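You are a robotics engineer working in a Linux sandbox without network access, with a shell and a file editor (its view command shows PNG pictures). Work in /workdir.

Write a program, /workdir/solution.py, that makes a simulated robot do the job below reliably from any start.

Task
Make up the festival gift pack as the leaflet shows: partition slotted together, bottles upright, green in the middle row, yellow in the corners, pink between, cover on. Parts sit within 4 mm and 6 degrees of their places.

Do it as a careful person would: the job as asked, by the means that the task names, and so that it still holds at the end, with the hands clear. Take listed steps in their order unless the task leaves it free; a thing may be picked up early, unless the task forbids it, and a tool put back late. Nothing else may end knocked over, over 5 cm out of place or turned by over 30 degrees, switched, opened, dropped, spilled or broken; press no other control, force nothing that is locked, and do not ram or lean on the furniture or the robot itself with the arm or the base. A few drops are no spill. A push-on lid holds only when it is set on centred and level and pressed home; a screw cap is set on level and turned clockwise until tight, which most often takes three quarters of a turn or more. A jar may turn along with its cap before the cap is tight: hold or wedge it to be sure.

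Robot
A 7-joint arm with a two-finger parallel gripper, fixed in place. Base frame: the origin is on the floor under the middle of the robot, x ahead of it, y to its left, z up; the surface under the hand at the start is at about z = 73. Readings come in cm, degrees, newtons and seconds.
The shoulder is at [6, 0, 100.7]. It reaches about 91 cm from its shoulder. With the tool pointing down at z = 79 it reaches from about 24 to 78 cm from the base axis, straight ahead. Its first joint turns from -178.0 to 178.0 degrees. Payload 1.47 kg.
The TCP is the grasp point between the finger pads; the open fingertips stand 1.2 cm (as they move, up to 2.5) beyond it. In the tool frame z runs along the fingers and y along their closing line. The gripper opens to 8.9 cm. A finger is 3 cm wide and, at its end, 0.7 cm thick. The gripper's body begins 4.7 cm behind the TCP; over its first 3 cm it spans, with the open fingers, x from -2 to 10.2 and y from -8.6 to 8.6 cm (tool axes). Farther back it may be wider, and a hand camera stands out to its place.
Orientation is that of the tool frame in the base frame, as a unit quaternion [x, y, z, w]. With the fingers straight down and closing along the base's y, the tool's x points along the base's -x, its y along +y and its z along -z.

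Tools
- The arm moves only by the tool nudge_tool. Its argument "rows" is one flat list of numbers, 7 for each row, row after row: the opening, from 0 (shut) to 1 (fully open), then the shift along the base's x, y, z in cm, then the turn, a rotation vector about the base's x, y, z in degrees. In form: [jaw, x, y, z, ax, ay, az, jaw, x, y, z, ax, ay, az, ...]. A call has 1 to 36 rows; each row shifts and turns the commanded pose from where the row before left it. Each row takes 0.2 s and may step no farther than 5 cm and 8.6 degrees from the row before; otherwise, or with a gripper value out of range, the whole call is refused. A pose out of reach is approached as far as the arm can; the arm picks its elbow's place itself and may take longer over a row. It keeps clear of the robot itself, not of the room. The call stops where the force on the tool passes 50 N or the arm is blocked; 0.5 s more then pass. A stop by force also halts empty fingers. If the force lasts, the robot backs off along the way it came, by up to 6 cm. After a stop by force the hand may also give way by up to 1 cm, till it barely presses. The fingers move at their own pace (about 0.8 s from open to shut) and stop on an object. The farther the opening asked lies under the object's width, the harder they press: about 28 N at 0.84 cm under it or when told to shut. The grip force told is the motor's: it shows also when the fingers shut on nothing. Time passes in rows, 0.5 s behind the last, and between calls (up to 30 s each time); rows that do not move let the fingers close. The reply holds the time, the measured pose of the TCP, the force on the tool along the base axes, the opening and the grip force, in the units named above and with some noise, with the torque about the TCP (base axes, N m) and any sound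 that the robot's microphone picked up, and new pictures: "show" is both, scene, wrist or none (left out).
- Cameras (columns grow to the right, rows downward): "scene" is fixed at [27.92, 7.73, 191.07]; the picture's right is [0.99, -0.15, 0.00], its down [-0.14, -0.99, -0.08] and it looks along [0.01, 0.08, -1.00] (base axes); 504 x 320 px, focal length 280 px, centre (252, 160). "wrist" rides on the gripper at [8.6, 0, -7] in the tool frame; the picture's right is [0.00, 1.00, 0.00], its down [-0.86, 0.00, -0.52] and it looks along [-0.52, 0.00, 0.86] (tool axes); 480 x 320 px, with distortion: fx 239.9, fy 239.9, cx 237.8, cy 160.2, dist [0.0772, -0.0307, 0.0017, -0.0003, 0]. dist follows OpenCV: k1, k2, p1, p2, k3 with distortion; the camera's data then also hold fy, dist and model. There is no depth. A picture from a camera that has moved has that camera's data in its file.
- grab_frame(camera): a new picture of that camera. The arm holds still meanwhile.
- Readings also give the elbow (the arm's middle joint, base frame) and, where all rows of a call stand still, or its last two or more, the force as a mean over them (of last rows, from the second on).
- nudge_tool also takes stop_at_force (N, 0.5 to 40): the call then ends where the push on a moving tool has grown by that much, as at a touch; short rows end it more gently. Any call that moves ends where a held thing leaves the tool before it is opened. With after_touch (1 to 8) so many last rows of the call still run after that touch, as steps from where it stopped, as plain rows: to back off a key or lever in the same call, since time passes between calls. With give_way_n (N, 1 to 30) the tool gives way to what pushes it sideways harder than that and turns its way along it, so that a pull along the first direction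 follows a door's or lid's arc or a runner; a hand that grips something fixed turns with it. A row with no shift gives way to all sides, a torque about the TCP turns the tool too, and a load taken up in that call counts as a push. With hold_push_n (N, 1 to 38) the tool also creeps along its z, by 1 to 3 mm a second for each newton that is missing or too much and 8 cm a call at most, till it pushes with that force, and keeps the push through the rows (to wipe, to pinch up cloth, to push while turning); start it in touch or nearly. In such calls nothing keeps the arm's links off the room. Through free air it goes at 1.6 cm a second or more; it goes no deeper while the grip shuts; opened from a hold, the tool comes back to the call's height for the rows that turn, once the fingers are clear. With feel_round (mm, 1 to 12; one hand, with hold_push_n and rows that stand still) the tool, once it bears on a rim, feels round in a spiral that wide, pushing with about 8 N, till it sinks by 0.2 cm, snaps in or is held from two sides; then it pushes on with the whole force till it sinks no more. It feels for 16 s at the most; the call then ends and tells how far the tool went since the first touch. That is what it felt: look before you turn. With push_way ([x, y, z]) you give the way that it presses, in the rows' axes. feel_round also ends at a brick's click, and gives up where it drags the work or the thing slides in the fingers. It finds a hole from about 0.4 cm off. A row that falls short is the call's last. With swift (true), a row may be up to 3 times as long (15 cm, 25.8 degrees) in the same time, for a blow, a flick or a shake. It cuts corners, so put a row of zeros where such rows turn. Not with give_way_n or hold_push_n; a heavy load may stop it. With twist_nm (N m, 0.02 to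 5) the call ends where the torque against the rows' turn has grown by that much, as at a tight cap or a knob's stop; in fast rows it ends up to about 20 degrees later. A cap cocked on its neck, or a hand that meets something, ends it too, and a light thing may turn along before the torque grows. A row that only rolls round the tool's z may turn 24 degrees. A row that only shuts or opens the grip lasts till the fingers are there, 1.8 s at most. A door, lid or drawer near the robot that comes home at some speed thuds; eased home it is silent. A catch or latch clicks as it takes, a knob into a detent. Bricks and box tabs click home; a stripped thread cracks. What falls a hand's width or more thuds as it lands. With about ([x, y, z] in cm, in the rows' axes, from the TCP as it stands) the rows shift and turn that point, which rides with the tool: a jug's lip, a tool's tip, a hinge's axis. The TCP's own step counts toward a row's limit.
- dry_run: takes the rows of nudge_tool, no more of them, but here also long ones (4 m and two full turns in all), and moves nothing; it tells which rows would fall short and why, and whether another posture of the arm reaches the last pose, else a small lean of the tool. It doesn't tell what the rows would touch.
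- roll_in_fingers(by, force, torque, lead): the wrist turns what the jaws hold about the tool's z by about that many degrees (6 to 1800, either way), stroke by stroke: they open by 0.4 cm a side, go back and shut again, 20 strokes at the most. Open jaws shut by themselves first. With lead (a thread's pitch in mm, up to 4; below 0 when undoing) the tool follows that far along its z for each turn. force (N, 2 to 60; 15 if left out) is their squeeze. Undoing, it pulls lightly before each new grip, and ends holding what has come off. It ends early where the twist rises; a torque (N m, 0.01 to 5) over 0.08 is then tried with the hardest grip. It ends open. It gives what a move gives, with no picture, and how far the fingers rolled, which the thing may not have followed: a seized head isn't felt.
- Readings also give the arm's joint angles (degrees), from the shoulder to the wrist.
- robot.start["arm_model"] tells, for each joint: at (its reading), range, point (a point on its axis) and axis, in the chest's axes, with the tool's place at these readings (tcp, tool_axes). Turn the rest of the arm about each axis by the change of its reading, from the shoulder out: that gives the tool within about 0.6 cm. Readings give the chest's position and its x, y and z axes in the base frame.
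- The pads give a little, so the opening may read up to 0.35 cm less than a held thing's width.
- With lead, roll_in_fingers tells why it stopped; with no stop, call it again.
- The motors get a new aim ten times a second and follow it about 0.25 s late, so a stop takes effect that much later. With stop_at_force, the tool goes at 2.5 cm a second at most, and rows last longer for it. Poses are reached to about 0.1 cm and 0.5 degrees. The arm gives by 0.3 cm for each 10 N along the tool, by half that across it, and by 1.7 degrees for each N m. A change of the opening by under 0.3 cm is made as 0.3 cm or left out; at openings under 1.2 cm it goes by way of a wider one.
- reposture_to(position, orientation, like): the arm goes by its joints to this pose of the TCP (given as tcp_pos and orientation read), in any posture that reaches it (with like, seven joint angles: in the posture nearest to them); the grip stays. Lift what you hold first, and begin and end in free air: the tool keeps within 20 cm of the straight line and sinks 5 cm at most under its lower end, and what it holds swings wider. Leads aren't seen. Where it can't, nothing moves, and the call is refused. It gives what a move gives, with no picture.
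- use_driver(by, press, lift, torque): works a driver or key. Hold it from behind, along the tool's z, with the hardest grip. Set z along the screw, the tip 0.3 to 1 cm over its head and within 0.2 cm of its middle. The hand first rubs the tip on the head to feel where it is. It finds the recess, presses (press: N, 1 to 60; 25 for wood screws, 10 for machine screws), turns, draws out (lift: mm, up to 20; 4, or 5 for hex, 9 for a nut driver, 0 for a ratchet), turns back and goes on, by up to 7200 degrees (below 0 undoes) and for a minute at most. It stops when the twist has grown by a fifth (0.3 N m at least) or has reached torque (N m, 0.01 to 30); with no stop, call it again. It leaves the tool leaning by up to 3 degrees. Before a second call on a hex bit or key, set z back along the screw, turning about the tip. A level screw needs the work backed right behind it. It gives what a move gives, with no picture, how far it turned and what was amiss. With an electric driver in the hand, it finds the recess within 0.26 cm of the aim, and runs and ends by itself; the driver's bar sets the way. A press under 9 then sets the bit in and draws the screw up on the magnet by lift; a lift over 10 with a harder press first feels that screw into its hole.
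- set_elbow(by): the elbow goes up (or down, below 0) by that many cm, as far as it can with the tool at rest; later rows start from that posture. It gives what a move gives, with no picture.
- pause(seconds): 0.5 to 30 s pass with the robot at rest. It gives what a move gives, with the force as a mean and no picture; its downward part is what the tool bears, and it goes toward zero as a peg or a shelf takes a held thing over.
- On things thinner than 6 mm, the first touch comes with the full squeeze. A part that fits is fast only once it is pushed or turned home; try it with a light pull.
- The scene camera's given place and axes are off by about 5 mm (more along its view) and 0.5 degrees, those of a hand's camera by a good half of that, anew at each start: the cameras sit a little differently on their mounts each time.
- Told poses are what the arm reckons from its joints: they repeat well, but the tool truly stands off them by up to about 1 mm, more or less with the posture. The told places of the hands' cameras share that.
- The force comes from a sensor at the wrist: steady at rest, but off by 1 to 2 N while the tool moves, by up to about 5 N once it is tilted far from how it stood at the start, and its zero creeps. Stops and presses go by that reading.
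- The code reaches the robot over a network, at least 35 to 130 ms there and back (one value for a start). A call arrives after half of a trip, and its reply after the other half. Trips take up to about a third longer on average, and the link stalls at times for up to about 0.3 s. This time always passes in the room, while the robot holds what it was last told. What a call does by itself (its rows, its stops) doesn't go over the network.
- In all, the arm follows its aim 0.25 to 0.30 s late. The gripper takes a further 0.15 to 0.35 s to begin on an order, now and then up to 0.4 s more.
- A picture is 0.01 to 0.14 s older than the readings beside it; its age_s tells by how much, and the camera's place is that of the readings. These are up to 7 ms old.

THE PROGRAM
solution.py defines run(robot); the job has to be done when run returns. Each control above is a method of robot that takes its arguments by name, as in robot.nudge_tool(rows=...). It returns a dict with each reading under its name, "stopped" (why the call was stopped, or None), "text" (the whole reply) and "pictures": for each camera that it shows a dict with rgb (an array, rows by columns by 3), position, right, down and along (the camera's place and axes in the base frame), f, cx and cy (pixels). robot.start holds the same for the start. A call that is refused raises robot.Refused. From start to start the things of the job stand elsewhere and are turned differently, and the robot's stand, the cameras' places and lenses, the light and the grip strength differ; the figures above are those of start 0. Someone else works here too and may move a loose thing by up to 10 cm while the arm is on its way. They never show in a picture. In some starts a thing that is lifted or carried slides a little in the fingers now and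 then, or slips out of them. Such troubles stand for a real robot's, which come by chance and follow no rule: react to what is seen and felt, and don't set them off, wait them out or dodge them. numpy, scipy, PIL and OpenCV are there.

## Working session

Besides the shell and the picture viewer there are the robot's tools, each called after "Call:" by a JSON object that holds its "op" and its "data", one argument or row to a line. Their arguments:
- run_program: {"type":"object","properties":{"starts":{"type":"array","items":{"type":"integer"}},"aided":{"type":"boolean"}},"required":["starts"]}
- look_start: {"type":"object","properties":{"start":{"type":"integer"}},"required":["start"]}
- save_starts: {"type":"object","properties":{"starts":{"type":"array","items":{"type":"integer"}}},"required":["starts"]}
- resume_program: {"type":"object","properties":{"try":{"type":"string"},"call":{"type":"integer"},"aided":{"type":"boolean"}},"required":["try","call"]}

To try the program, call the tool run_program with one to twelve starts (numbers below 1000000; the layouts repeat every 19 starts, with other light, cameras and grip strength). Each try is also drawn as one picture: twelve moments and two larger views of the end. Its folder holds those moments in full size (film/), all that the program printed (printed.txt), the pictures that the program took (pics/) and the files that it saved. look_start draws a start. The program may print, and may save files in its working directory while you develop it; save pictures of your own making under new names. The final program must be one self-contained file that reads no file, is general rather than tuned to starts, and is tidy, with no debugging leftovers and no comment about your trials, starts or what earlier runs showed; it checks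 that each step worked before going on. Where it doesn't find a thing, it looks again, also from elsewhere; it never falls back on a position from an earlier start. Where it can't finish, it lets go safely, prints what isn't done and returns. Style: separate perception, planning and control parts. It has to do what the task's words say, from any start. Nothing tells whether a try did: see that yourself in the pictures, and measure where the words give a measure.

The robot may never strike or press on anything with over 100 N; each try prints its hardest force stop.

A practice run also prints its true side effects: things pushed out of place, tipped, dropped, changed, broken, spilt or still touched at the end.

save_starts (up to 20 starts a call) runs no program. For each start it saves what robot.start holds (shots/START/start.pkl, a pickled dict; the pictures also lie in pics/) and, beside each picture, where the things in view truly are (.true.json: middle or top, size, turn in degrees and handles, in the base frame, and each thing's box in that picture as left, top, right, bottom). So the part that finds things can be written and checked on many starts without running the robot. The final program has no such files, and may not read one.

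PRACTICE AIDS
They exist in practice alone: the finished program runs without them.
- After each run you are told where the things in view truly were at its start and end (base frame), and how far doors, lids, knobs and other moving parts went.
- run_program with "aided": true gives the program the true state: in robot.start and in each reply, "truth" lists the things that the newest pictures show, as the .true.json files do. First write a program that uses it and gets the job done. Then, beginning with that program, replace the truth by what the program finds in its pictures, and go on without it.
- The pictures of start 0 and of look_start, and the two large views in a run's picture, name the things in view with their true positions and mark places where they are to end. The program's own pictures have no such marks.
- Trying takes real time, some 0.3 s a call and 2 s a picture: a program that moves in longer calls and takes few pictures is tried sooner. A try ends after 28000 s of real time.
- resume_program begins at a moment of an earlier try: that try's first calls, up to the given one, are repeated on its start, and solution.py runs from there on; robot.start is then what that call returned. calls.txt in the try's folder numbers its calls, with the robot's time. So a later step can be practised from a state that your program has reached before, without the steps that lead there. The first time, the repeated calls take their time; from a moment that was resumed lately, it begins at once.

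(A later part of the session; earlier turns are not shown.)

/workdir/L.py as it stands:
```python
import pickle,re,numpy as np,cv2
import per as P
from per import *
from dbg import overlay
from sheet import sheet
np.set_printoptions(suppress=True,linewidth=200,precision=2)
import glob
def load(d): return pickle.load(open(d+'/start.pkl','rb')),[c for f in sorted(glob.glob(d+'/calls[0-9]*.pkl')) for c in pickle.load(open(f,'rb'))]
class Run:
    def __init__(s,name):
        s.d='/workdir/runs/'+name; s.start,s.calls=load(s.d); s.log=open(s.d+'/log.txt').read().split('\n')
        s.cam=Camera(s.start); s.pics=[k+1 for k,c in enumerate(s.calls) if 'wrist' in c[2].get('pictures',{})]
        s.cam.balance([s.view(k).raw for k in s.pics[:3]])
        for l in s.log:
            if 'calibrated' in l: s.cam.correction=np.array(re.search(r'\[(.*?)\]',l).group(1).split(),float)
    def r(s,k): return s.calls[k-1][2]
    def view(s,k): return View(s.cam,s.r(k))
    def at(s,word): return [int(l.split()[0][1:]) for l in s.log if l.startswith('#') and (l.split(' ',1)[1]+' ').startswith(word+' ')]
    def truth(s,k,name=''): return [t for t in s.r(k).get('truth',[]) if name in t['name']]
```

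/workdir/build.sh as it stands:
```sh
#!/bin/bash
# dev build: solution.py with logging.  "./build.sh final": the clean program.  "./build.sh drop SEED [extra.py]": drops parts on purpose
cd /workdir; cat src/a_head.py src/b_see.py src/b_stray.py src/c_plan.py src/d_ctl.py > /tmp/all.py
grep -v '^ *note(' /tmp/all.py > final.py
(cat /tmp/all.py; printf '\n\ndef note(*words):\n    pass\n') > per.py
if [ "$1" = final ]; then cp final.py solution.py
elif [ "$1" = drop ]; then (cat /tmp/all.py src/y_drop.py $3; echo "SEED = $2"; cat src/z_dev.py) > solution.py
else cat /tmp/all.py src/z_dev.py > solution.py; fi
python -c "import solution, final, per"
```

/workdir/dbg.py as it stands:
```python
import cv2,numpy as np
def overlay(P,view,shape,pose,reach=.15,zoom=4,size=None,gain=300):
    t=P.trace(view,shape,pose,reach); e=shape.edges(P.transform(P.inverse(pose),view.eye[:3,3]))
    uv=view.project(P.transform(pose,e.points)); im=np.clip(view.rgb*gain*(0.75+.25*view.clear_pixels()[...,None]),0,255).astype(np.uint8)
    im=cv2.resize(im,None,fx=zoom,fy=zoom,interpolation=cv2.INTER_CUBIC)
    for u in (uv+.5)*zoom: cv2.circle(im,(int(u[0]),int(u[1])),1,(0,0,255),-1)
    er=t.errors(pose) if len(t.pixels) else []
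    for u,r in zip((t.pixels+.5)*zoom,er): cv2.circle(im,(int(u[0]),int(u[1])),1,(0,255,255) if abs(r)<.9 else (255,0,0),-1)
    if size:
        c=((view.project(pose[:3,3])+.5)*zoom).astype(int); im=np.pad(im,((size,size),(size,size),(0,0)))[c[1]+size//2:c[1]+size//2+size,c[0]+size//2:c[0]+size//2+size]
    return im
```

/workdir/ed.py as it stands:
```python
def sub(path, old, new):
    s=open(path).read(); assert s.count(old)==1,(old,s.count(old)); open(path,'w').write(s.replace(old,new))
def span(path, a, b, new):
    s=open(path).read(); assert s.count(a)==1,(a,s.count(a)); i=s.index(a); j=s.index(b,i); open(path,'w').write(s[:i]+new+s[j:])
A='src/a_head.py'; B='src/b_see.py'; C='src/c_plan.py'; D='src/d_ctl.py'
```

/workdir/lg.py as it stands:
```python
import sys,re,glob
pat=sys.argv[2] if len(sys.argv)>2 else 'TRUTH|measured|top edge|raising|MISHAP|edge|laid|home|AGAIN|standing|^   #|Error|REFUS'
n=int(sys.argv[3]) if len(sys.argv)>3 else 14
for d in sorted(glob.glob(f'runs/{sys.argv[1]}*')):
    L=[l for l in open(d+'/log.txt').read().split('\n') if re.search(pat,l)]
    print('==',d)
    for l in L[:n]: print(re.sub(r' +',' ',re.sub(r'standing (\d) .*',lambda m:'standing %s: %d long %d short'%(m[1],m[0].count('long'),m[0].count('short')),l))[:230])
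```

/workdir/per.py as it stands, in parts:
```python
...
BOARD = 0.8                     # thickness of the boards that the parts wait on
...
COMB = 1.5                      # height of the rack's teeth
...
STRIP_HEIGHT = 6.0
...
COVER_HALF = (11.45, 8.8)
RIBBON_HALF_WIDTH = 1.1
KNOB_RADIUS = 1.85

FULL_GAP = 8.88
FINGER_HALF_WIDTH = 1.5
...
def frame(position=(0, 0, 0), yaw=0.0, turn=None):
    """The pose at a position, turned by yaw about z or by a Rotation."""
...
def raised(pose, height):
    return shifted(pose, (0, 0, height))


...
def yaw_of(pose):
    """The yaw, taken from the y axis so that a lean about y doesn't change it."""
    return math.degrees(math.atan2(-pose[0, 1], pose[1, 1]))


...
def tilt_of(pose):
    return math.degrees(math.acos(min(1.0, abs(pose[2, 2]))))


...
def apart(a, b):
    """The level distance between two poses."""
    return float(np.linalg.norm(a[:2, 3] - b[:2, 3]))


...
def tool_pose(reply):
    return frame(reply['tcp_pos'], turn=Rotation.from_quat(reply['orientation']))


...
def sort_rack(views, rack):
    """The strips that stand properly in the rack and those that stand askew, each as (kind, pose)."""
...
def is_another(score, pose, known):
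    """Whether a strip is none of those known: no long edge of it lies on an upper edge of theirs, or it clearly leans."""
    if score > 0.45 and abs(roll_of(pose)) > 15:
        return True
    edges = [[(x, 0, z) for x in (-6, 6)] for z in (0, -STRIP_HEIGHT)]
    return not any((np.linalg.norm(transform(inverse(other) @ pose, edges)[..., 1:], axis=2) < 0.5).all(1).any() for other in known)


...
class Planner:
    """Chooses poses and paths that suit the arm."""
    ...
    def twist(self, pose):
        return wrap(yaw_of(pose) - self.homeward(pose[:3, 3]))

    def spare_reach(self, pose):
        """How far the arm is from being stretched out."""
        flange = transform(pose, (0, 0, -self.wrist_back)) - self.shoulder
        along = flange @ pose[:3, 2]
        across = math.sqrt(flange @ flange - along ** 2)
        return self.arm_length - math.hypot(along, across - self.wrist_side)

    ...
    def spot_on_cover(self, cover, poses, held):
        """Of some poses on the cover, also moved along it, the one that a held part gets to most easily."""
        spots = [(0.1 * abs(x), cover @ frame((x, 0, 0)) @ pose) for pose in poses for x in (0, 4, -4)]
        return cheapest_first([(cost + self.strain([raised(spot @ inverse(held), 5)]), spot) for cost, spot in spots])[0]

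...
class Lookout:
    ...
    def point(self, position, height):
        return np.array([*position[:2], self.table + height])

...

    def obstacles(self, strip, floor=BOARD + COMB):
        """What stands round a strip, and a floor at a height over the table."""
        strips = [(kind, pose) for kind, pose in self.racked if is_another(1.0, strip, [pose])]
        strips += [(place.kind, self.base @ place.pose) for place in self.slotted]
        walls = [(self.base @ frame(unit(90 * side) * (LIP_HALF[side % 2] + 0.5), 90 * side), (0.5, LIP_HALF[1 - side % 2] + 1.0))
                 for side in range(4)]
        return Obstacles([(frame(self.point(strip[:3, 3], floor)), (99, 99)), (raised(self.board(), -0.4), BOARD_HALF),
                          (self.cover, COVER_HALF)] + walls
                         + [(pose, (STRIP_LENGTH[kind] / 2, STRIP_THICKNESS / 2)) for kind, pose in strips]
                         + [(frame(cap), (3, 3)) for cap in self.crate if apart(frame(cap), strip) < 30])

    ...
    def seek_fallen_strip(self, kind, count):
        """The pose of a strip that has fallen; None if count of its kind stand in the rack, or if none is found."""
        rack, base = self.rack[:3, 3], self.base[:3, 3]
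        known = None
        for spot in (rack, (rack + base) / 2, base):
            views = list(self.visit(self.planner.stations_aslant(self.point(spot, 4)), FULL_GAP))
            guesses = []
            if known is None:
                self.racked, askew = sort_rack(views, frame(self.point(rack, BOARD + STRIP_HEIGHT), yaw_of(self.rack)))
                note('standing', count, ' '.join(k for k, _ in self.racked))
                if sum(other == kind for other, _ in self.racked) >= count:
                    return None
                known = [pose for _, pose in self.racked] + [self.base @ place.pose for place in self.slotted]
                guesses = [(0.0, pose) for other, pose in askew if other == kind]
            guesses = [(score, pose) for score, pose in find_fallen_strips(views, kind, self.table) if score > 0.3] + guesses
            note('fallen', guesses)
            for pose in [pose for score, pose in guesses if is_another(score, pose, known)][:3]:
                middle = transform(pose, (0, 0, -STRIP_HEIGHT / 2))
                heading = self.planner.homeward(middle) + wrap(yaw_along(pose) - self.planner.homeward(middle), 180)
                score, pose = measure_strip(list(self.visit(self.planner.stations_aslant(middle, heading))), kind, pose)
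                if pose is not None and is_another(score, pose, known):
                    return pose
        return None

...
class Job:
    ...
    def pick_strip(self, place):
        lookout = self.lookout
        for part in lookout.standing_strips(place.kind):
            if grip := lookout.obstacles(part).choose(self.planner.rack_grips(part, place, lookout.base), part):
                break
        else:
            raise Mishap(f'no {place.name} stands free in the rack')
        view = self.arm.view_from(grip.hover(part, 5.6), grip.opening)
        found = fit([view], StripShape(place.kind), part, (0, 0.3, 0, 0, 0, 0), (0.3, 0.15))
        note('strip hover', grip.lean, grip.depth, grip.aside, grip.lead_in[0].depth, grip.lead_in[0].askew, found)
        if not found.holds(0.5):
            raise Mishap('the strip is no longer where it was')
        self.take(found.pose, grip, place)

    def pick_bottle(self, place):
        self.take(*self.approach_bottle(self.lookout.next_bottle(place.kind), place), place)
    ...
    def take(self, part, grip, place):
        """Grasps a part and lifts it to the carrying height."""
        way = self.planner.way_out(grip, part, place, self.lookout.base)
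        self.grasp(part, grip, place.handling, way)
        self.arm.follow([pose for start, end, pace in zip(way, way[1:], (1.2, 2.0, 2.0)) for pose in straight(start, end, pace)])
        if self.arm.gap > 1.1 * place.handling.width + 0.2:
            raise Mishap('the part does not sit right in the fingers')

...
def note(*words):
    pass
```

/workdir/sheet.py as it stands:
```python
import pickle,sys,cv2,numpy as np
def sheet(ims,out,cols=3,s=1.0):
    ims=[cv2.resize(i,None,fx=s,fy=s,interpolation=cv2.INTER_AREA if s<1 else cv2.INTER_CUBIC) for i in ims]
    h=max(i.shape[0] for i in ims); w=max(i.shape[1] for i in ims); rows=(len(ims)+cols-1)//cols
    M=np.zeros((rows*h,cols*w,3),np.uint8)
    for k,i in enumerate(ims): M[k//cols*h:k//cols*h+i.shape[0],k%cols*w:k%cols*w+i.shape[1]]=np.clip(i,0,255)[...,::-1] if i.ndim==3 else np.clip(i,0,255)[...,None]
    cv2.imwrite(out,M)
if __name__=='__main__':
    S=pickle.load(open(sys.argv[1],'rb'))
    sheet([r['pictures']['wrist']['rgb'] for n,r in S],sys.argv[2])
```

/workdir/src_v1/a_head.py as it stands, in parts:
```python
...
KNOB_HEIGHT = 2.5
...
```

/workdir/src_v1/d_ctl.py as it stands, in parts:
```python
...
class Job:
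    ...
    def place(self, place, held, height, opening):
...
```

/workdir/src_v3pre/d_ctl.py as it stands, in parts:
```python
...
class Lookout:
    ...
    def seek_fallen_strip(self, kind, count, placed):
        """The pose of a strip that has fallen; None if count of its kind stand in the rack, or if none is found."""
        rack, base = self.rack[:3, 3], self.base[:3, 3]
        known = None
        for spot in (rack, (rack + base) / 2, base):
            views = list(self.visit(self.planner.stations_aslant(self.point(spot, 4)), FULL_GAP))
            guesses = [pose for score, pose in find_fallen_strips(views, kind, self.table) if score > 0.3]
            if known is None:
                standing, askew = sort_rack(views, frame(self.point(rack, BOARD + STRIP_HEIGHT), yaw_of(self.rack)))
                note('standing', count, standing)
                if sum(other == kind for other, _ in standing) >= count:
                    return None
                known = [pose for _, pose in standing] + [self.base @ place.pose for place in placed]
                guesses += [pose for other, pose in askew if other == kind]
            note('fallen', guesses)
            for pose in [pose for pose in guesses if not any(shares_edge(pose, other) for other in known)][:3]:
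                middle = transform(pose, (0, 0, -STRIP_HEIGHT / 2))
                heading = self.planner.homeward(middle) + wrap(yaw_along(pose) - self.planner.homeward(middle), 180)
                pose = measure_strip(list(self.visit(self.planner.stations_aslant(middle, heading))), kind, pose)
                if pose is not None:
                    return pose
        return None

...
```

Call:
{"op": "run_program", "data": {
  "starts": [6,11,12,4,7],
  "aided": true
}}

```text
start 6: the program ran to its end; ended at 476 s after 183 calls; force stops 0; side effects: none; picture: runs/032_start6/film.png
truly, at the start (base frame, cm): gift pack base middle [33.3, 37.3, 76.0], turned 41.0 degrees; gift pack cover middle [15.6, 65.8, 79.5], turned -45.0 degrees; long partition strip middle [6.3, 56.6, 76.8], turned -45.0 degrees; long partition strip middle [7.9, 58.2, 76.8], turned -45.0 degrees; short partition strip middle [1.4, 51.7, 76.8], turned -45.0 degrees; short partition strip middle [3.0, 53.3, 76.8], turned -45.0 degrees; short partition strip middle [4.7, 55.0, 76.8], turned -45.0 degrees; mango sherbet bottle middle [47.6, 6.8, 80.0], turned 74.0 degrees; rose sherbet bottle middle [53.9, -0.4, 80.0], turned 155.0 degrees; rose sherbet bottle middle [58.6, 7.0, 80.0], turned 47.0 degrees; mango sherbet bottle middle [52.7, 12.4, 80.0], turned 56.0 degrees; khus sherbet bottle middle [41.7, 12.2, 80.0], turned 20.0 degrees; khus sherbet bottle middle [46.8, 17.8, 80.0], turned 65.0 degrees; khus sherbet bottle middle [51.9, 23.4, 80.0], turned 47.0 degrees; khus sherbet bottle middle [57.1, 29.0, 80.0], turned 29.0 degrees; mango sherbet bottle middle [57.8, 18.0, 80.0], turned 38.0 degrees
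truly, at the end (base frame, cm): gift pack base middle [33.3, 37.3, 76.0], turned 41.0 degrees; gift pack cover middle [12.0, 69.5, 79.5], turned -45.0 degrees; long partition strip middle [31.5, 39.3, 76.8], turned -139.0 degrees; long partition strip middle [27.0, 53.4, 73.6], turned -122.0 degrees; short partition strip middle [1.5, 51.7, 76.8], turned -45.0 degrees; short partition strip middle [3.0, 53.3, 76.8], turned -45.0 degrees; short partition strip middle [4.3, 54.6, 77.5], turned -45.0 degrees; mango sherbet bottle middle [47.6, 6.8, 80.0], turned 74.0 degrees; rose sherbet bottle middle [53.9, -0.4, 80.0], turned 155.0 degrees; rose sherbet bottle middle [58.6, 7.0, 80.0], turned 47.0 degrees; mango sherbet bottle middle [52.7, 12.4, 80.0], turned 56.0 degrees; khus sherbet bottle middle [41.7, 12.2, 80.0], turned 20.0 degrees; khus sherbet bottle middle [46.8, 17.8, 80.0], turned 65.0 degrees; khus sherbet bottle middle [51.9, 23.4, 80.0], turned 47.0 degrees; khus sherbet bottle middle [57.1, 29.0, 80.0], turned 29.0 degrees; mango sherbet bottle middle [57.8, 18.0, 80.0], turned 38.0 degrees
long strip: the part slipped out of the fingers
long strip: the part does not sit right in the fingers
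long strip: the part slipped out of the fingers
long strip: the fingers had no room round the fallen strip
Stopped: a strip has fallen where the fingers cannot get round it.
Not put in place: long strip, short strip, short strip, short strip, green bottle, green bottle, green bottle, green bottle, pink bottle, pink bottle, pink bottle, pink bottle, yellow bottle, yellow bottle, yellow bottle, yellow bottle, cover

start 11: the program ran to its end; ended at 677 s after 294 calls; force stops 0; side effects: none; picture: runs/032_start11/film.png
truly, at the start (base frame, cm): gift pack base middle [34.8, 30.1, 76.0], turned 4.0 degrees; gift pack cover middle [22.2, 59.7, 79.5], turned -43.0 degrees; long partition strip middle [13.2, 50.1, 76.8], turned -43.0 degrees; long partition strip middle [14.8, 51.8, 76.8], turned -43.0 degrees; short partition strip middle [8.5, 45.1, 76.8], turned -43.0 degrees; short partition strip middle [10.1, 46.8, 76.8], turned -43.0 degrees; short partition strip middle [11.7, 48.5, 76.8], turned -43.0 degrees; mango sherbet bottle middle [55.1, -2.1, 80.0], turned -60.0 degrees; rose sherbet bottle middle [64.1, -8.8, 80.0], turned 49.0 degrees; rose sherbet bottle middle [68.3, -2.2, 80.0], turned 46.0 degrees; mango sherbet bottle middle [62.6, 3.4, 80.0], turned 55.0 degrees; khus sherbet bottle middle [50.1, 3.1, 80.0], turned 121.0 degrees; khus sherbet bottle middle [56.9, 9.0, 80.0], turned 64.0 degrees; khus sherbet bottle middle [62.2, 14.4, 80.0], turned 46.0 degrees; khus sherbet bottle middle [67.5, 19.8, 80.0], turned 28.0 degrees; mango sherbet bottle middle [67.9, 8.8, 80.0], turned 37.0 degrees
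truly, at the end (base frame, cm): gift pack base middle [34.6, 30.6, 76.0], turned 1.0 degrees; gift pack cover middle [22.2, 59.9, 79.5], turned -43.0 degrees; long partition strip middle [34.6, 33.2, 76.8], turned -179.0 degrees; long partition strip middle [34.7, 27.9, 76.8], turned -179.0 degrees; short partition strip middle [34.7, 30.6, 76.8], turned -89.0 degrees; short partition strip middle [40.0, 30.7, 76.8], turned -89.0 degrees; short partition strip middle [29.4, 30.5, 76.8], turned -89.0 degrees; mango sherbet bottle middle [55.1, -2.1, 80.0], turned -60.0 degrees; rose sherbet bottle middle [64.1, -8.8, 80.0], turned 49.0 degrees; rose sherbet bottle middle [68.3, -2.2, 80.0], turned 46.0 degrees; mango sherbet bottle middle [62.6, 3.4, 80.0], turned 55.0 degrees; khus sherbet bottle middle [50.1, 3.1, 80.0], turned 121.0 degrees; khus sherbet bottle middle [56.9, 9.0, 80.0], turned 64.0 degrees; khus sherbet bottle middle [62.2, 14.4, 80.0], turned 46.0 degrees; khus sherbet bottle middle [67.5, 19.8, 80.0], turned 28.0 degrees; mango sherbet bottle middle [67.9, 8.8, 80.0], turned 37.0 degrees
long strip: the part slipped out of the fingers
long strip: the part slipped out of the fingers
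short strip: the part slipped out of the fingers
short strip: the part slipped out of the fingers
short strip: the part slipped out of the fingers
The gift pack is made up.

start 12: the program ran to its end; ended at 1293 s after 464 calls; force stops 0; side effects: none; picture: runs/032_start12/film.png
truly, at the start (base frame, cm): gift pack base middle [35.6, 47.2, 76.0], turned -163.0 degrees; gift pack cover middle [21.2, 74.5, 79.5], turned -50.0 degrees; long partition strip middle [11.2, 66.1, 76.8], turned -50.0 degrees; long partition strip middle [13.0, 67.5, 76.8], turned -50.0 degrees; short partition strip middle [5.9, 61.6, 76.8], turned -50.0 degrees; short partition strip middle [7.7, 63.1, 76.8], turned -50.0 degrees; short partition strip middle [9.4, 64.6, 76.8], turned -50.0 degrees; mango sherbet bottle middle [45.9, 17.7, 80.0], turned 81.0 degrees; rose sherbet bottle middle [52.4, 10.6, 80.0], turned -129.0 degrees; rose sherbet bottle middle [58.4, 17.2, 80.0], turned 38.0 degrees; mango sherbet bottle middle [53.5, 23.5, 80.0], turned 47.0 degrees; khus sherbet bottle middle [42.6, 25.1, 80.0], turned 11.0 degrees; khus sherbet bottle middle [48.6, 29.8, 80.0], turned 56.0 degrees; khus sherbet bottle middle [54.6, 34.5, 80.0], turned 38.0 degrees; khus sherbet bottle middle [60.6, 39.1, 80.0], turned 20.0 degrees; mango sherbet bottle middle [59.5, 28.2, 80.0], turned 29.0 degrees
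truly, at the end (base frame, cm): gift pack base middle [35.6, 47.2, 76.0], turned -163.0 degrees; gift pack cover middle [21.0, 75.3, 79.5], turned -52.0 degrees; long partition strip middle [34.9, 49.8, 76.8], turned -163.0 degrees; long partition strip middle [24.8, 59.1, 73.8], turned -147.0 degrees; short partition strip middle [5.9, 61.6, 76.8], turned -50.0 degrees; short partition strip middle [7.7, 63.1, 76.8], turned -50.0 degrees; short partition strip middle [8.8, 65.3, 76.8], turned -50.0 degrees; mango sherbet bottle middle [45.9, 17.7, 80.0], turned 81.0 degrees; rose sherbet bottle middle [52.4, 10.6, 80.0], turned -129.0 degrees; rose sherbet bottle middle [58.4, 17.2, 80.0], turned 38.0 degrees; mango sherbet bottle middle [53.5, 23.5, 80.0], turned 47.0 degrees; khus sherbet bottle middle [42.6, 25.1, 80.0], turned 11.0 degrees; khus sherbet bottle middle [48.6, 29.8, 80.0], turned 56.0 degrees; khus sherbet bottle middle [54.6, 34.5, 80.0], turned 38.0 degrees; khus sherbet bottle middle [60.6, 39.1, 80.0], turned 20.0 degrees; mango sherbet bottle middle [59.5, 28.2, 80.0], turned 29.0 degrees
long strip: the part slipped out of the fingers
long strip: the part slipped out of the fingers
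long strip: the arm fell short of its aim
long strip: the arm fell short of its aim
long strip: the arm fell short of its aim
long strip: the arm fell short of its aim
long strip: the arm fell short of its aim
long strip: the arm fell short of its aim
long strip: the arm fell short of its aim
long strip: the arm fell short of its aim
long strip: the arm fell short of its aim
Stopped: the long strip could not be put in its place.
Not put in place: long strip, short strip, short strip, short strip, green bottle, green bottle, green bottle, green bottle, pink bottle, pink bottle, pink bottle, pink bottle, yellow bottle, yellow bottle, yellow bottle, yellow bottle, cover

start 4: the program ran to its end; ended at 1122 s after 462 calls; force stops 0; side effects: none; picture: runs/032_start4/film.png
truly, at the start (base frame, cm): gift pack base middle [30.3, 38.8, 76.0], turned -145.0 degrees; gift pack cover middle [18.5, 64.2, 79.5], turned -47.0 degrees; long partition strip middle [8.8, 55.4, 76.8], turned -47.0 degrees; long partition strip middle [10.5, 56.9, 76.8], turned -47.0 degrees; short partition strip middle [3.8, 50.7, 76.8], turned -47.0 degrees; short partition strip middle [5.4, 52.2, 76.8], turned -47.0 degrees; short partition strip middle [7.1, 53.8, 76.8], turned -47.0 degrees; mango sherbet bottle middle [53.8, -0.3, 80.0], turned 82.0 degrees; rose sherbet bottle middle [60.3, -4.9, 80.0], turned 73.0 degrees; rose sherbet bottle middle [64.7, 1.4, 80.0], turned 55.0 degrees; mango sherbet bottle middle [58.1, 5.9, 80.0], turned 64.0 degrees; khus sherbet bottle middle [47.2, 4.2, 80.0], turned 28.0 degrees; khus sherbet bottle middle [51.5, 10.5, 80.0], turned 73.0 degrees; khus sherbet bottle middle [55.8, 16.7, 80.0], turned 55.0 degrees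; khus sherbet bottle middle [60.2, 23.0, 80.0], turned 37.0 degrees; mango sherbet bottle middle [62.4, 12.2, 80.0], turned 46.0 degrees
truly, at the end (base frame, cm): gift pack base middle [30.3, 38.8, 76.0], turned -145.0 degrees; gift pack cover middle [14.7, 67.4, 79.5], turned -47.0 degrees; long partition strip middle [28.8, 41.0, 76.8], turned 35.0 degrees; long partition strip middle [31.9, 36.7, 76.8], turned -145.0 degrees; short partition strip middle [30.3, 38.8, 76.8], turned -54.0 degrees; short partition strip middle [34.7, 41.9, 76.8], turned -54.0 degrees; short partition strip middle [11.8, 65.1, 84.2], turned -48.0 degrees; mango sherbet bottle middle [53.8, -0.3, 80.0], turned 82.0 degrees; rose sherbet bottle middle [60.3, -4.9, 80.0], turned 73.0 degrees; rose sherbet bottle middle [64.7, 1.4, 80.0], turned 55.0 degrees; mango sherbet bottle middle [58.1, 5.9, 80.0], turned 64.0 degrees; khus sherbet bottle middle [47.2, 4.2, 80.0], turned 28.0 degrees; khus sherbet bottle middle [51.5, 10.5, 80.0], turned 73.0 degrees; khus sherbet bottle middle [55.8, 16.7, 80.0], turned 55.0 degrees; khus sherbet bottle middle [60.2, 23.0, 80.0], turned 37.0 degrees; mango sherbet bottle middle [62.4, 12.2, 80.0], turned 46.0 degrees
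long strip: the part slipped out of the fingers
long strip: the part slipped out of the fingers
long strip: the fingers had no room round the fallen strip
short strip: the part slipped out of the fingers
short strip: the part slipped out of the fingers
short strip: the part slipped out of the fingers
short strip: the part slipped out of the fingers
short strip: the part slipped out of the fingers
short strip: the fingers met something on their way down
short strip: the fingers met something on their way down
Stopped: a strip has fallen where the fingers cannot get round it.
Not put in place: short strip, green bottle, green bottle, green bottle, green bottle, pink bottle, pink bottle, pink bottle, pink bottle, yellow bottle, yellow bottle, yellow bottle, yellow bottle, cover

start 7: the program ran to its end; ended at 927 s after 399 calls; force stops 0; side effects: none; picture: runs/032_start7/film.png
truly, at the start (base frame, cm): gift pack base middle [40.9, 34.5, 76.0], turned -134.0 degrees; gift pack cover middle [28.0, 64.9, 79.5], turned -63.0 degrees; long partition strip middle [16.3, 58.9, 76.8], turned -63.0 degrees; long partition strip middle [18.4, 60.0, 76.8], turned -63.0 degrees; short partition strip middle [10.2, 55.8, 76.8], turned -63.0 degrees; short partition strip middle [12.3, 56.8, 76.8], turned -63.0 degrees; short partition strip middle [14.3, 57.9, 76.8], turned -63.0 degrees; mango sherbet bottle middle [57.6, 4.7, 80.0], turned -44.0 degrees; rose sherbet bottle middle [63.5, 0.8, 80.0], turned 59.0 degrees; rose sherbet bottle middle [69.3, 5.8, 80.0], turned 41.0 degrees; mango sherbet bottle middle [64.0, 11.9, 80.0], turned 50.0 degrees; khus sherbet bottle middle [53.0, 12.9, 80.0], turned 14.0 degrees; khus sherbet bottle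 middle [58.7, 17.9, 80.0], turned 59.0 degrees; khus sherbet bottle middle [64.5, 22.9, 80.0], turned 41.0 degrees; khus sherbet bottle middle [70.2, 27.9, 80.0], turned 23.0 degrees; mango sherbet bottle middle [69.7, 16.9, 80.0], turned 32.0 degrees
truly, at the end (base frame, cm): gift pack base middle [40.8, 34.7, 76.0], turned -133.0 degrees; gift pack cover middle [27.8, 65.0, 79.5], turned -62.0 degrees; long partition strip middle [38.9, 36.5, 76.8], turned -133.0 degrees; long partition strip middle [42.7, 32.9, 76.8], turned 47.0 degrees; short partition strip middle [40.8, 34.7, 76.8], turned 137.0 degrees; short partition strip middle [44.4, 38.5, 76.8], turned 136.0 degrees; short partition strip middle [37.2, 30.8, 76.8], turned 136.0 degrees; mango sherbet bottle middle [57.6, 4.7, 80.0], turned -44.0 degrees; rose sherbet bottle middle [63.5, 0.8, 80.0], turned 59.0 degrees; rose sherbet bottle middle [69.3, 5.8, 80.0], turned 41.0 degrees; mango sherbet bottle middle [64.0, 11.9, 80.0], turned 50.0 degrees; khus sherbet bottle middle [53.0, 12.9, 80.0], turned 14.0 degrees; khus sherbet bottle middle [58.7, 17.9, 80.0], turned 59.0 degrees; khus sherbet bottle middle [64.5, 22.9, 80.0], turned 41.0 degrees; khus sherbet bottle middle [70.2, 27.9, 80.0], turned 23.0 degrees; mango sherbet bottle middle [69.7, 16.9, 80.0], turned 32.0 degrees
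long strip: the part slipped out of the fingers
long strip: no long strip stands free in the rack
long strip: the part slipped out of the fingers
short strip: the part slipped out of the fingers
short strip: the part slipped out of the fingers
short strip: the part slipped out of the fingers
The gift pack is made up.
```

```bash
cd /workdir; P='TRUTH|edge|SLIDE|SHIFT|MISHAP|raising|laid|DROPP|gripped'; F() { sed 's/sd \[.*//; s/np.float64//; s/, aside.*//;s/{.hold_push_n.: 4.0}/P/' | cut -c1-150; }; python lg.py 032_start6 "$P" 99 | tail -n 9 |F; echo; python lg.py 032_start12 "$P" 99 | sed -n 7,24p |F; echo;  python lg.py 032_start4 "$P" 199 | tail -n 26 |F; python lg.py 032_start7 'edge|SLIDE' 99 | F;  python lg.py 032_start4 'edge|SLIDE' 99 | F; python lg.py 032_start11 'edge|SLIDE' 99 | F
```

```text
#97 gripped 0.27 [0.15 0.18 0.61]
#121 gripped 0.31 [0.02 0.09 1.32]
#124 DROPPED 7 (25.40 47.72 95.46)
#124 MISHAP the part slipped out of the fingers
#132 TRUTH ((long (27.00 53.40 73.60) -122.00 95) (short (4.30 54.60 77.50) -45.00 39))
#148 SHIFT COVER 5.10
#153 gripped 3.57 [ 0.01 -0.04 2.85]
#157 MISHAP the fingers had no room round the fallen strip
#165 TRUTH ((long (27.00 53.40 73.60) -122.00 95) (short (4.30 54.60 77.50) -45.00 39))

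#72 gripped 0.29 [0.11 0.08 1.33]
#75 DROPPED 12 (31.29 51.70 95.45)
#75 MISHAP the part slipped out of the fingers
#83 TRUTH ((long (27.40 58.70 73.70) -159.00 95))
#104 edge touch P 0 -9.45 0.21 6.79 [-0.1 -0.02 0.98] [-0.68 -1.2 3.82]
#105 edges 6.02 [-0.18 0.64 4.24] [-0.13 0.12 0.81]
#109 MISHAP the arm fell short of its aim
#124 TRUTH ((long (27.30 58.80 73.70) -160.00 95))
#145 edge touch P 0 -9.45 -0.06 7.06 [-0.08 0.08 0.99] [-1.18 -1.47 3.75]
#146 edges 6.02 [ 0.03 -1.46 4.33] [-0.15 0.11 0.8 ]
#150 MISHAP the arm fell short of its aim
#164 TRUTH ((long (25.70 58.70 73.70) -152.00 96))
#192 edge touch P 0 9.45 2.47 -9.47 [-0.17 -0.03 0.84] [ 0.05 -1.24 3.25]
#193 edges 6.02 [ 0.15 -0.14 4.46] [-0.17 0.09 0.64]
#197 MISHAP the arm fell short of its aim
#212 TRUTH ((long (25.60 58.80 73.70) -152.00 97))
#240 edge touch P 0 -9.45 -2.12 9.12 [-0.2 0.03 0.92] [-0.18 -1.74 3.64]
#241 edges 6.02 [ 0.12 -0.93 4.25] [-0.28 0.09 0.7 ]

#284 laid [ 0.03 -0.03 -0.2 ]
#287 gripped 0.27 [-0.03 0.04 0.72]
#307 gripped 0.27 [0.01 0.02 0.77]
#309 DROPPED 3 (7.01 53.75 87.79)
#309 MISHAP the part slipped out of the fingers
#317 TRUTH ((short (4.80 51.80 75.70) -47.00 90))
#337 edge touch {} 0 0.00 1.36 -1.36 [ 0.11 -0.04 1.33] [-0.9 -0.8 -0.9]
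#338 edges 5.97 [-0.9 -0.83 -0.62] [ 0.12 -0.05 1.31]
#343 laid [ 0.03 -0.03 0.77]
#344 raising <[ 7. 60.39 83.14] yaw -76.2 tilt 90.0> 90.00 lean 0 depth 1.70 askew -30.00 along 0.00 1.93
#349 gripped 0.84 [-0.09 -1.09 0.8 ]
#353 laid [-0.04 0.02 -0.32]
#356 gripped 0.27 [0.09 0.02 0.75]
#357 MISHAP the part slipped out of the fingers
#365 TRUTH ()
#380 raising <[10.04 63.25 88.78] yaw 132.5 tilt 0.3> 0.30 lean 0 depth 1.70 askew 0.00 along 0.00 0.95
#384 gripped 0.27 [ 0.02 -0. 0.71]
#385 MISHAP the part slipped out of the fingers
#393 TRUTH ((short (12.00 65.20 84.20) -47.00 65))
#408 raising <[14.01 67.05 85.42] yaw -47.8 tilt 64.0> -63.96 lean 24 depth 1.15 askew 43.96 along 1.36 2.65
#412 MISHAP the fingers met something on their way down
#420 TRUTH ((short (11.90 65.20 84.20) -48.00 65))
#435 raising <[13.94 66.99 85.38] yaw -48.0 tilt 63.9> -63.87 lean 24 depth 1.15 askew 43.87 along 1.36 2.64
#439 MISHAP the fingers met something on their way down
#447 TRUTH ((short (11.80 65.10 84.20) -48.00 66))
#462 SLIDE None None
== runs/032_start7
#158 edge touch {} 8 -7.56 3.14 -3.14 [-0.26 -0.05 1.31] [1.4 0.5 0.5]
#159 edges 5.97 [1.42 0.45 0.56] [-0.21 0.03 1.31]
#369 edge touch {} 0 0.00 -0.16 0.16 [-0.05 -0.08 1.26] [1.4 0.3 1. ]
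#370 edges 5.99 [1.42 0.14 1.48] [-0.05 -0.08 1.24]
== runs/032_start4
#63 edge touch {} 0 0.00 12.12 -12.12 [ 0.13 -0.13 1.19] [-0.3 -0.3 0. ]
#64 edges 5.89 [-0.39 -0.52 0.55] [ 0.14 -0.13 1.16]
#337 edge touch {} 0 0.00 1.36 -1.36 [ 0.11 -0.04 1.33] [-0.9 -0.8 -0.9]
#338 edges 5.97 [-0.9 -0.83 -0.62] [ 0.12 -0.05 1.31]
#462 SLIDE None None
== runs/032_start11
#171 edge touch P 0 0.00 -14.41 28.41 [-0.02 0.01 0.16] [ 0.46 -1.63 3.82]
#172 edges 5.89 [-1.05 -1.85 3.68] [ 0.07 -0.01 0.03]
```

```bash
cd /workdir; sed -n '/^#165 TRUTH/,$p' runs/032_start6/log.txt | sed 's/sd \[.*//' | cut -c1-260 | grep -v "^#... rack"; sed -n '/^#27 MISHAP/,/^#97 gripped/p' runs/032_start6/log.txt | grep -E "TRUTH|measured|raising|gripped|MISH|hover|standing" | sed 's/sd \[.*//' | cut -c1-200;  cat > t60.py <<'E'
from L import *
R=Run('032_start12'); pl=Planner(R.start,R.cam)
for k in range(105,112):
    n,a,r=R.calls[k-1]; p=tool_pose(r)
    print(k,n, np.array(a.get('rows',[0]*7)).reshape(-1,7)[:,1:].sum(0), r['tcp_pos'],r['joint angles'],f'{pl.spare_reach(p):.1f} {pl.twist(p):.0f} {tilt_of(p):.0f}',[l[:150] for l in r['text'].split('\n') if 'short' in l or 'limit' in l])
E
python t60.py
```

```text
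#165 TRUTH ((long  (27.00 53.40 73.60) -122.00 95) (short (4.30 54.60 77.50) -45.00 39))
#168 cover [[11.97 69.54 82.9 ] yaw -45.1 tilt 0.0 sup 1.00 n 156 
#174 standing 1 short
#174 fallen ((0.54 <[ 3.79 57.71 75.13] yaw -44.1 tilt 44.6>) (0.54 <[ 3.74 57.75 75.22] yaw -43.9 tilt 44.9>) (0.47 <[ 3.68 57.61 74.7 ] yaw -29.4 tilt 52.2>) (0.46 <[29.66 51.78 73.14] yaw 50.8 tilt 83.7>) (0.42 <[ 7.48 54.07 75.28] yaw 133.2 tilt 44.1>) (0.
#181 measured 0.47 135.49 [ 2.23 56.34 77.38] <[ 3.73 57.81 75.24] yaw -43.6 tilt 44.5> [[ 3.77 57.85 75.12] yaw -45.2 tilt 44.5 sup 0.35 n 172 
#27 MISHAP the part slipped out of the fingers
#35 TRUTH ((long  (5.30 55.70 78.00) -45.00 28))
#44 standing 2 short long short
#51 measured 0.42 16.97 [ 4.9  55.43 78.29] <[ 4.35 54.74 81.16] yaw -45.9 tilt 17.1> [[ 4.29 54.71 80.62] yaw -45.1 tilt 17.0 sup 0.94 n 451 
#51 raising <[ 4.27 54.73 80.62] yaw -45.1 tilt 17.0> 16.97 lean 0 depth 1.70 askew 0.00 along 0.00 0.95
#56 gripped 0.82 [-0.01 -0.1   0.91]
#57 MISHAP the part does not sit right in the fingers
#69 TRUTH ((long  (4.80 55.30 77.60) -45.00 46) (short (4.30 54.60 77.50) -45.00 39))
#78 standing 2 short long short
#85 measured 0.52 44.82 [ 4.75 55.23 77.55] <[ 3.24 53.76 79.68] yaw -44.7 tilt 44.8> [[ 3.4  53.92 79.88] yaw -44.8 tilt 44.8 sup 0.41 n 221 
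#85 raising <[ 3.4  53.92 79.88] yaw -44.8 tilt 44.8> 44.82 lean 0 depth 1.70 askew 0.00 along -9.45 0.95
#90 gripped 0.27 [-9.54 -0.07  0.77]
#97 gripped 0.27 [0.15 0.18 0.61]
105 nudge_tool [0. 0. 0. 0. 0. 0.] [18.6, 55.46, 75.56] [72.8, 33.6, 3.3, 109.5, 7.1, 32.6, -130.7] 17.5 123 7 []
106 nudge_tool [0.  0.  1.5 0.  0.  0. ] [18.6, 55.28, 76.79] [72.1, 32.0, 3.8, 109.7, 7.2, 34.4, -130.9] 17.6 123 7 []
107 nudge_tool [ 0.    0.   15.07  0.    0.    0.  ] [18.57, 55.28, 91.9] [70.0, 17.9, 5.8, 103.4, 5.3, 54.7, -127.8] 15.2 123 7 []
108 nudge_tool [ -7.47  12.95  -2.46  -7.11  -0.78 -69.91] [11.08, 68.26, 89.38] [88.6, 50.4, -5.4, 54.5, 4.0, 75.6, -46.2] 2.4 45 0 []
109 nudge_tool [ 0.43  5.13 -3.21 -0.    0.    0.  ] [11.31, 71.11, 87.52] [86.9, 69.1, -5.2, 23.9, 4.6, 87.4, -45.6] -0.0 45 0 ['out of reach, approached as far as the arm can: row 10 (row 10: the arm is stretched; short by 0.4 cm and 0.0 degrees)']
110 nudge_tool [-0.22 -2.99  4.61  0.    0.    0.  ] [11.37, 71.01, 88.25] [86.6, 70.6, -4.8, 19.9, 4.2, 89.7, -45.4] 0.0 45 0 ['out of reach, approached as far as the arm can: row 2 (row 2: the arm is stretched; short by 1.6 cm and 0.0 degrees)']
111 nudge_tool [-0.28 -2.89  3.88  0.    0.    0.  ] [11.08, 67.98, 91.8] [87.5, 49.5, -3.5, 51.9, 2.4, 79.2, -45.6] 2.0 45 1 []
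```

```bash
cd /workdir; cat > p1.py <<'E'
from ed import *
sub(C,"for pose in poses for x in (0, 4, -4)]","for pose in poses for x in (0, 4, -4, 8, -8)]")
sub(A,"KNOB_RADIUS = 1.85\n","KNOB_RADIUS = 1.85\nKNOB_HEIGHT = 2.5\n")
sub(D,'''    def obstacles(self, strip, floor=BOARD + COMB):
        """What stands round a strip, and a floor at a height over the table."""
        strips = [(kind, pose) for kind, pose in self.racked if is_another(1.0, strip, [pose])]
        strips += [(place.kind, self.base @ place.pose) for place in self.slotted]
''','''    def neighbours(self, strip):
        return [(kind, pose) for kind, pose in self.racked if is_another(1.0, strip, [pose])]

    def obstacles(self, strip, floor=BOARD + COMB):
        """What stands round a strip, and a floor at a height over the table."""
        strips = self.neighbours(strip) + [(place.kind, self.base @ place.pose) for place in self.slotted]
''')
sub(D,"(self.cover, COVER_HALF)] + walls","(self.cover, COVER_HALF), (raised(self.cover, KNOB_HEIGHT), (KNOB_RADIUS,) * 2)] + walls")
span(D,"                self.racked, askew = sort_rack(","                known = [pose for _, pose in self.racked]",'''                standing, askew = sort_rack(views, frame(self.point(rack, BOARD + STRIP_HEIGHT), yaw_of(self.rack)))
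                note('standing', count, ' '.join(k for k, _ in standing))
                if sum(other == kind for other, _ in standing) >= count:
                    return None
                hidden = [strip for strip in self.racked if all(apart(strip[1], pose) > 1.2 for _, pose in standing)]
                self.racked = standing + hidden
''')
sub(D,'''        self.take(found.pose, grip, place)

    def pick_bottle''','''        lookout.racked = lookout.neighbours(part)
        self.take(found.pose, grip, place)

    def pick_bottle''')
E
python p1.py; ./build.sh; cp -r src src_v3b
```

```text
(no output)
```

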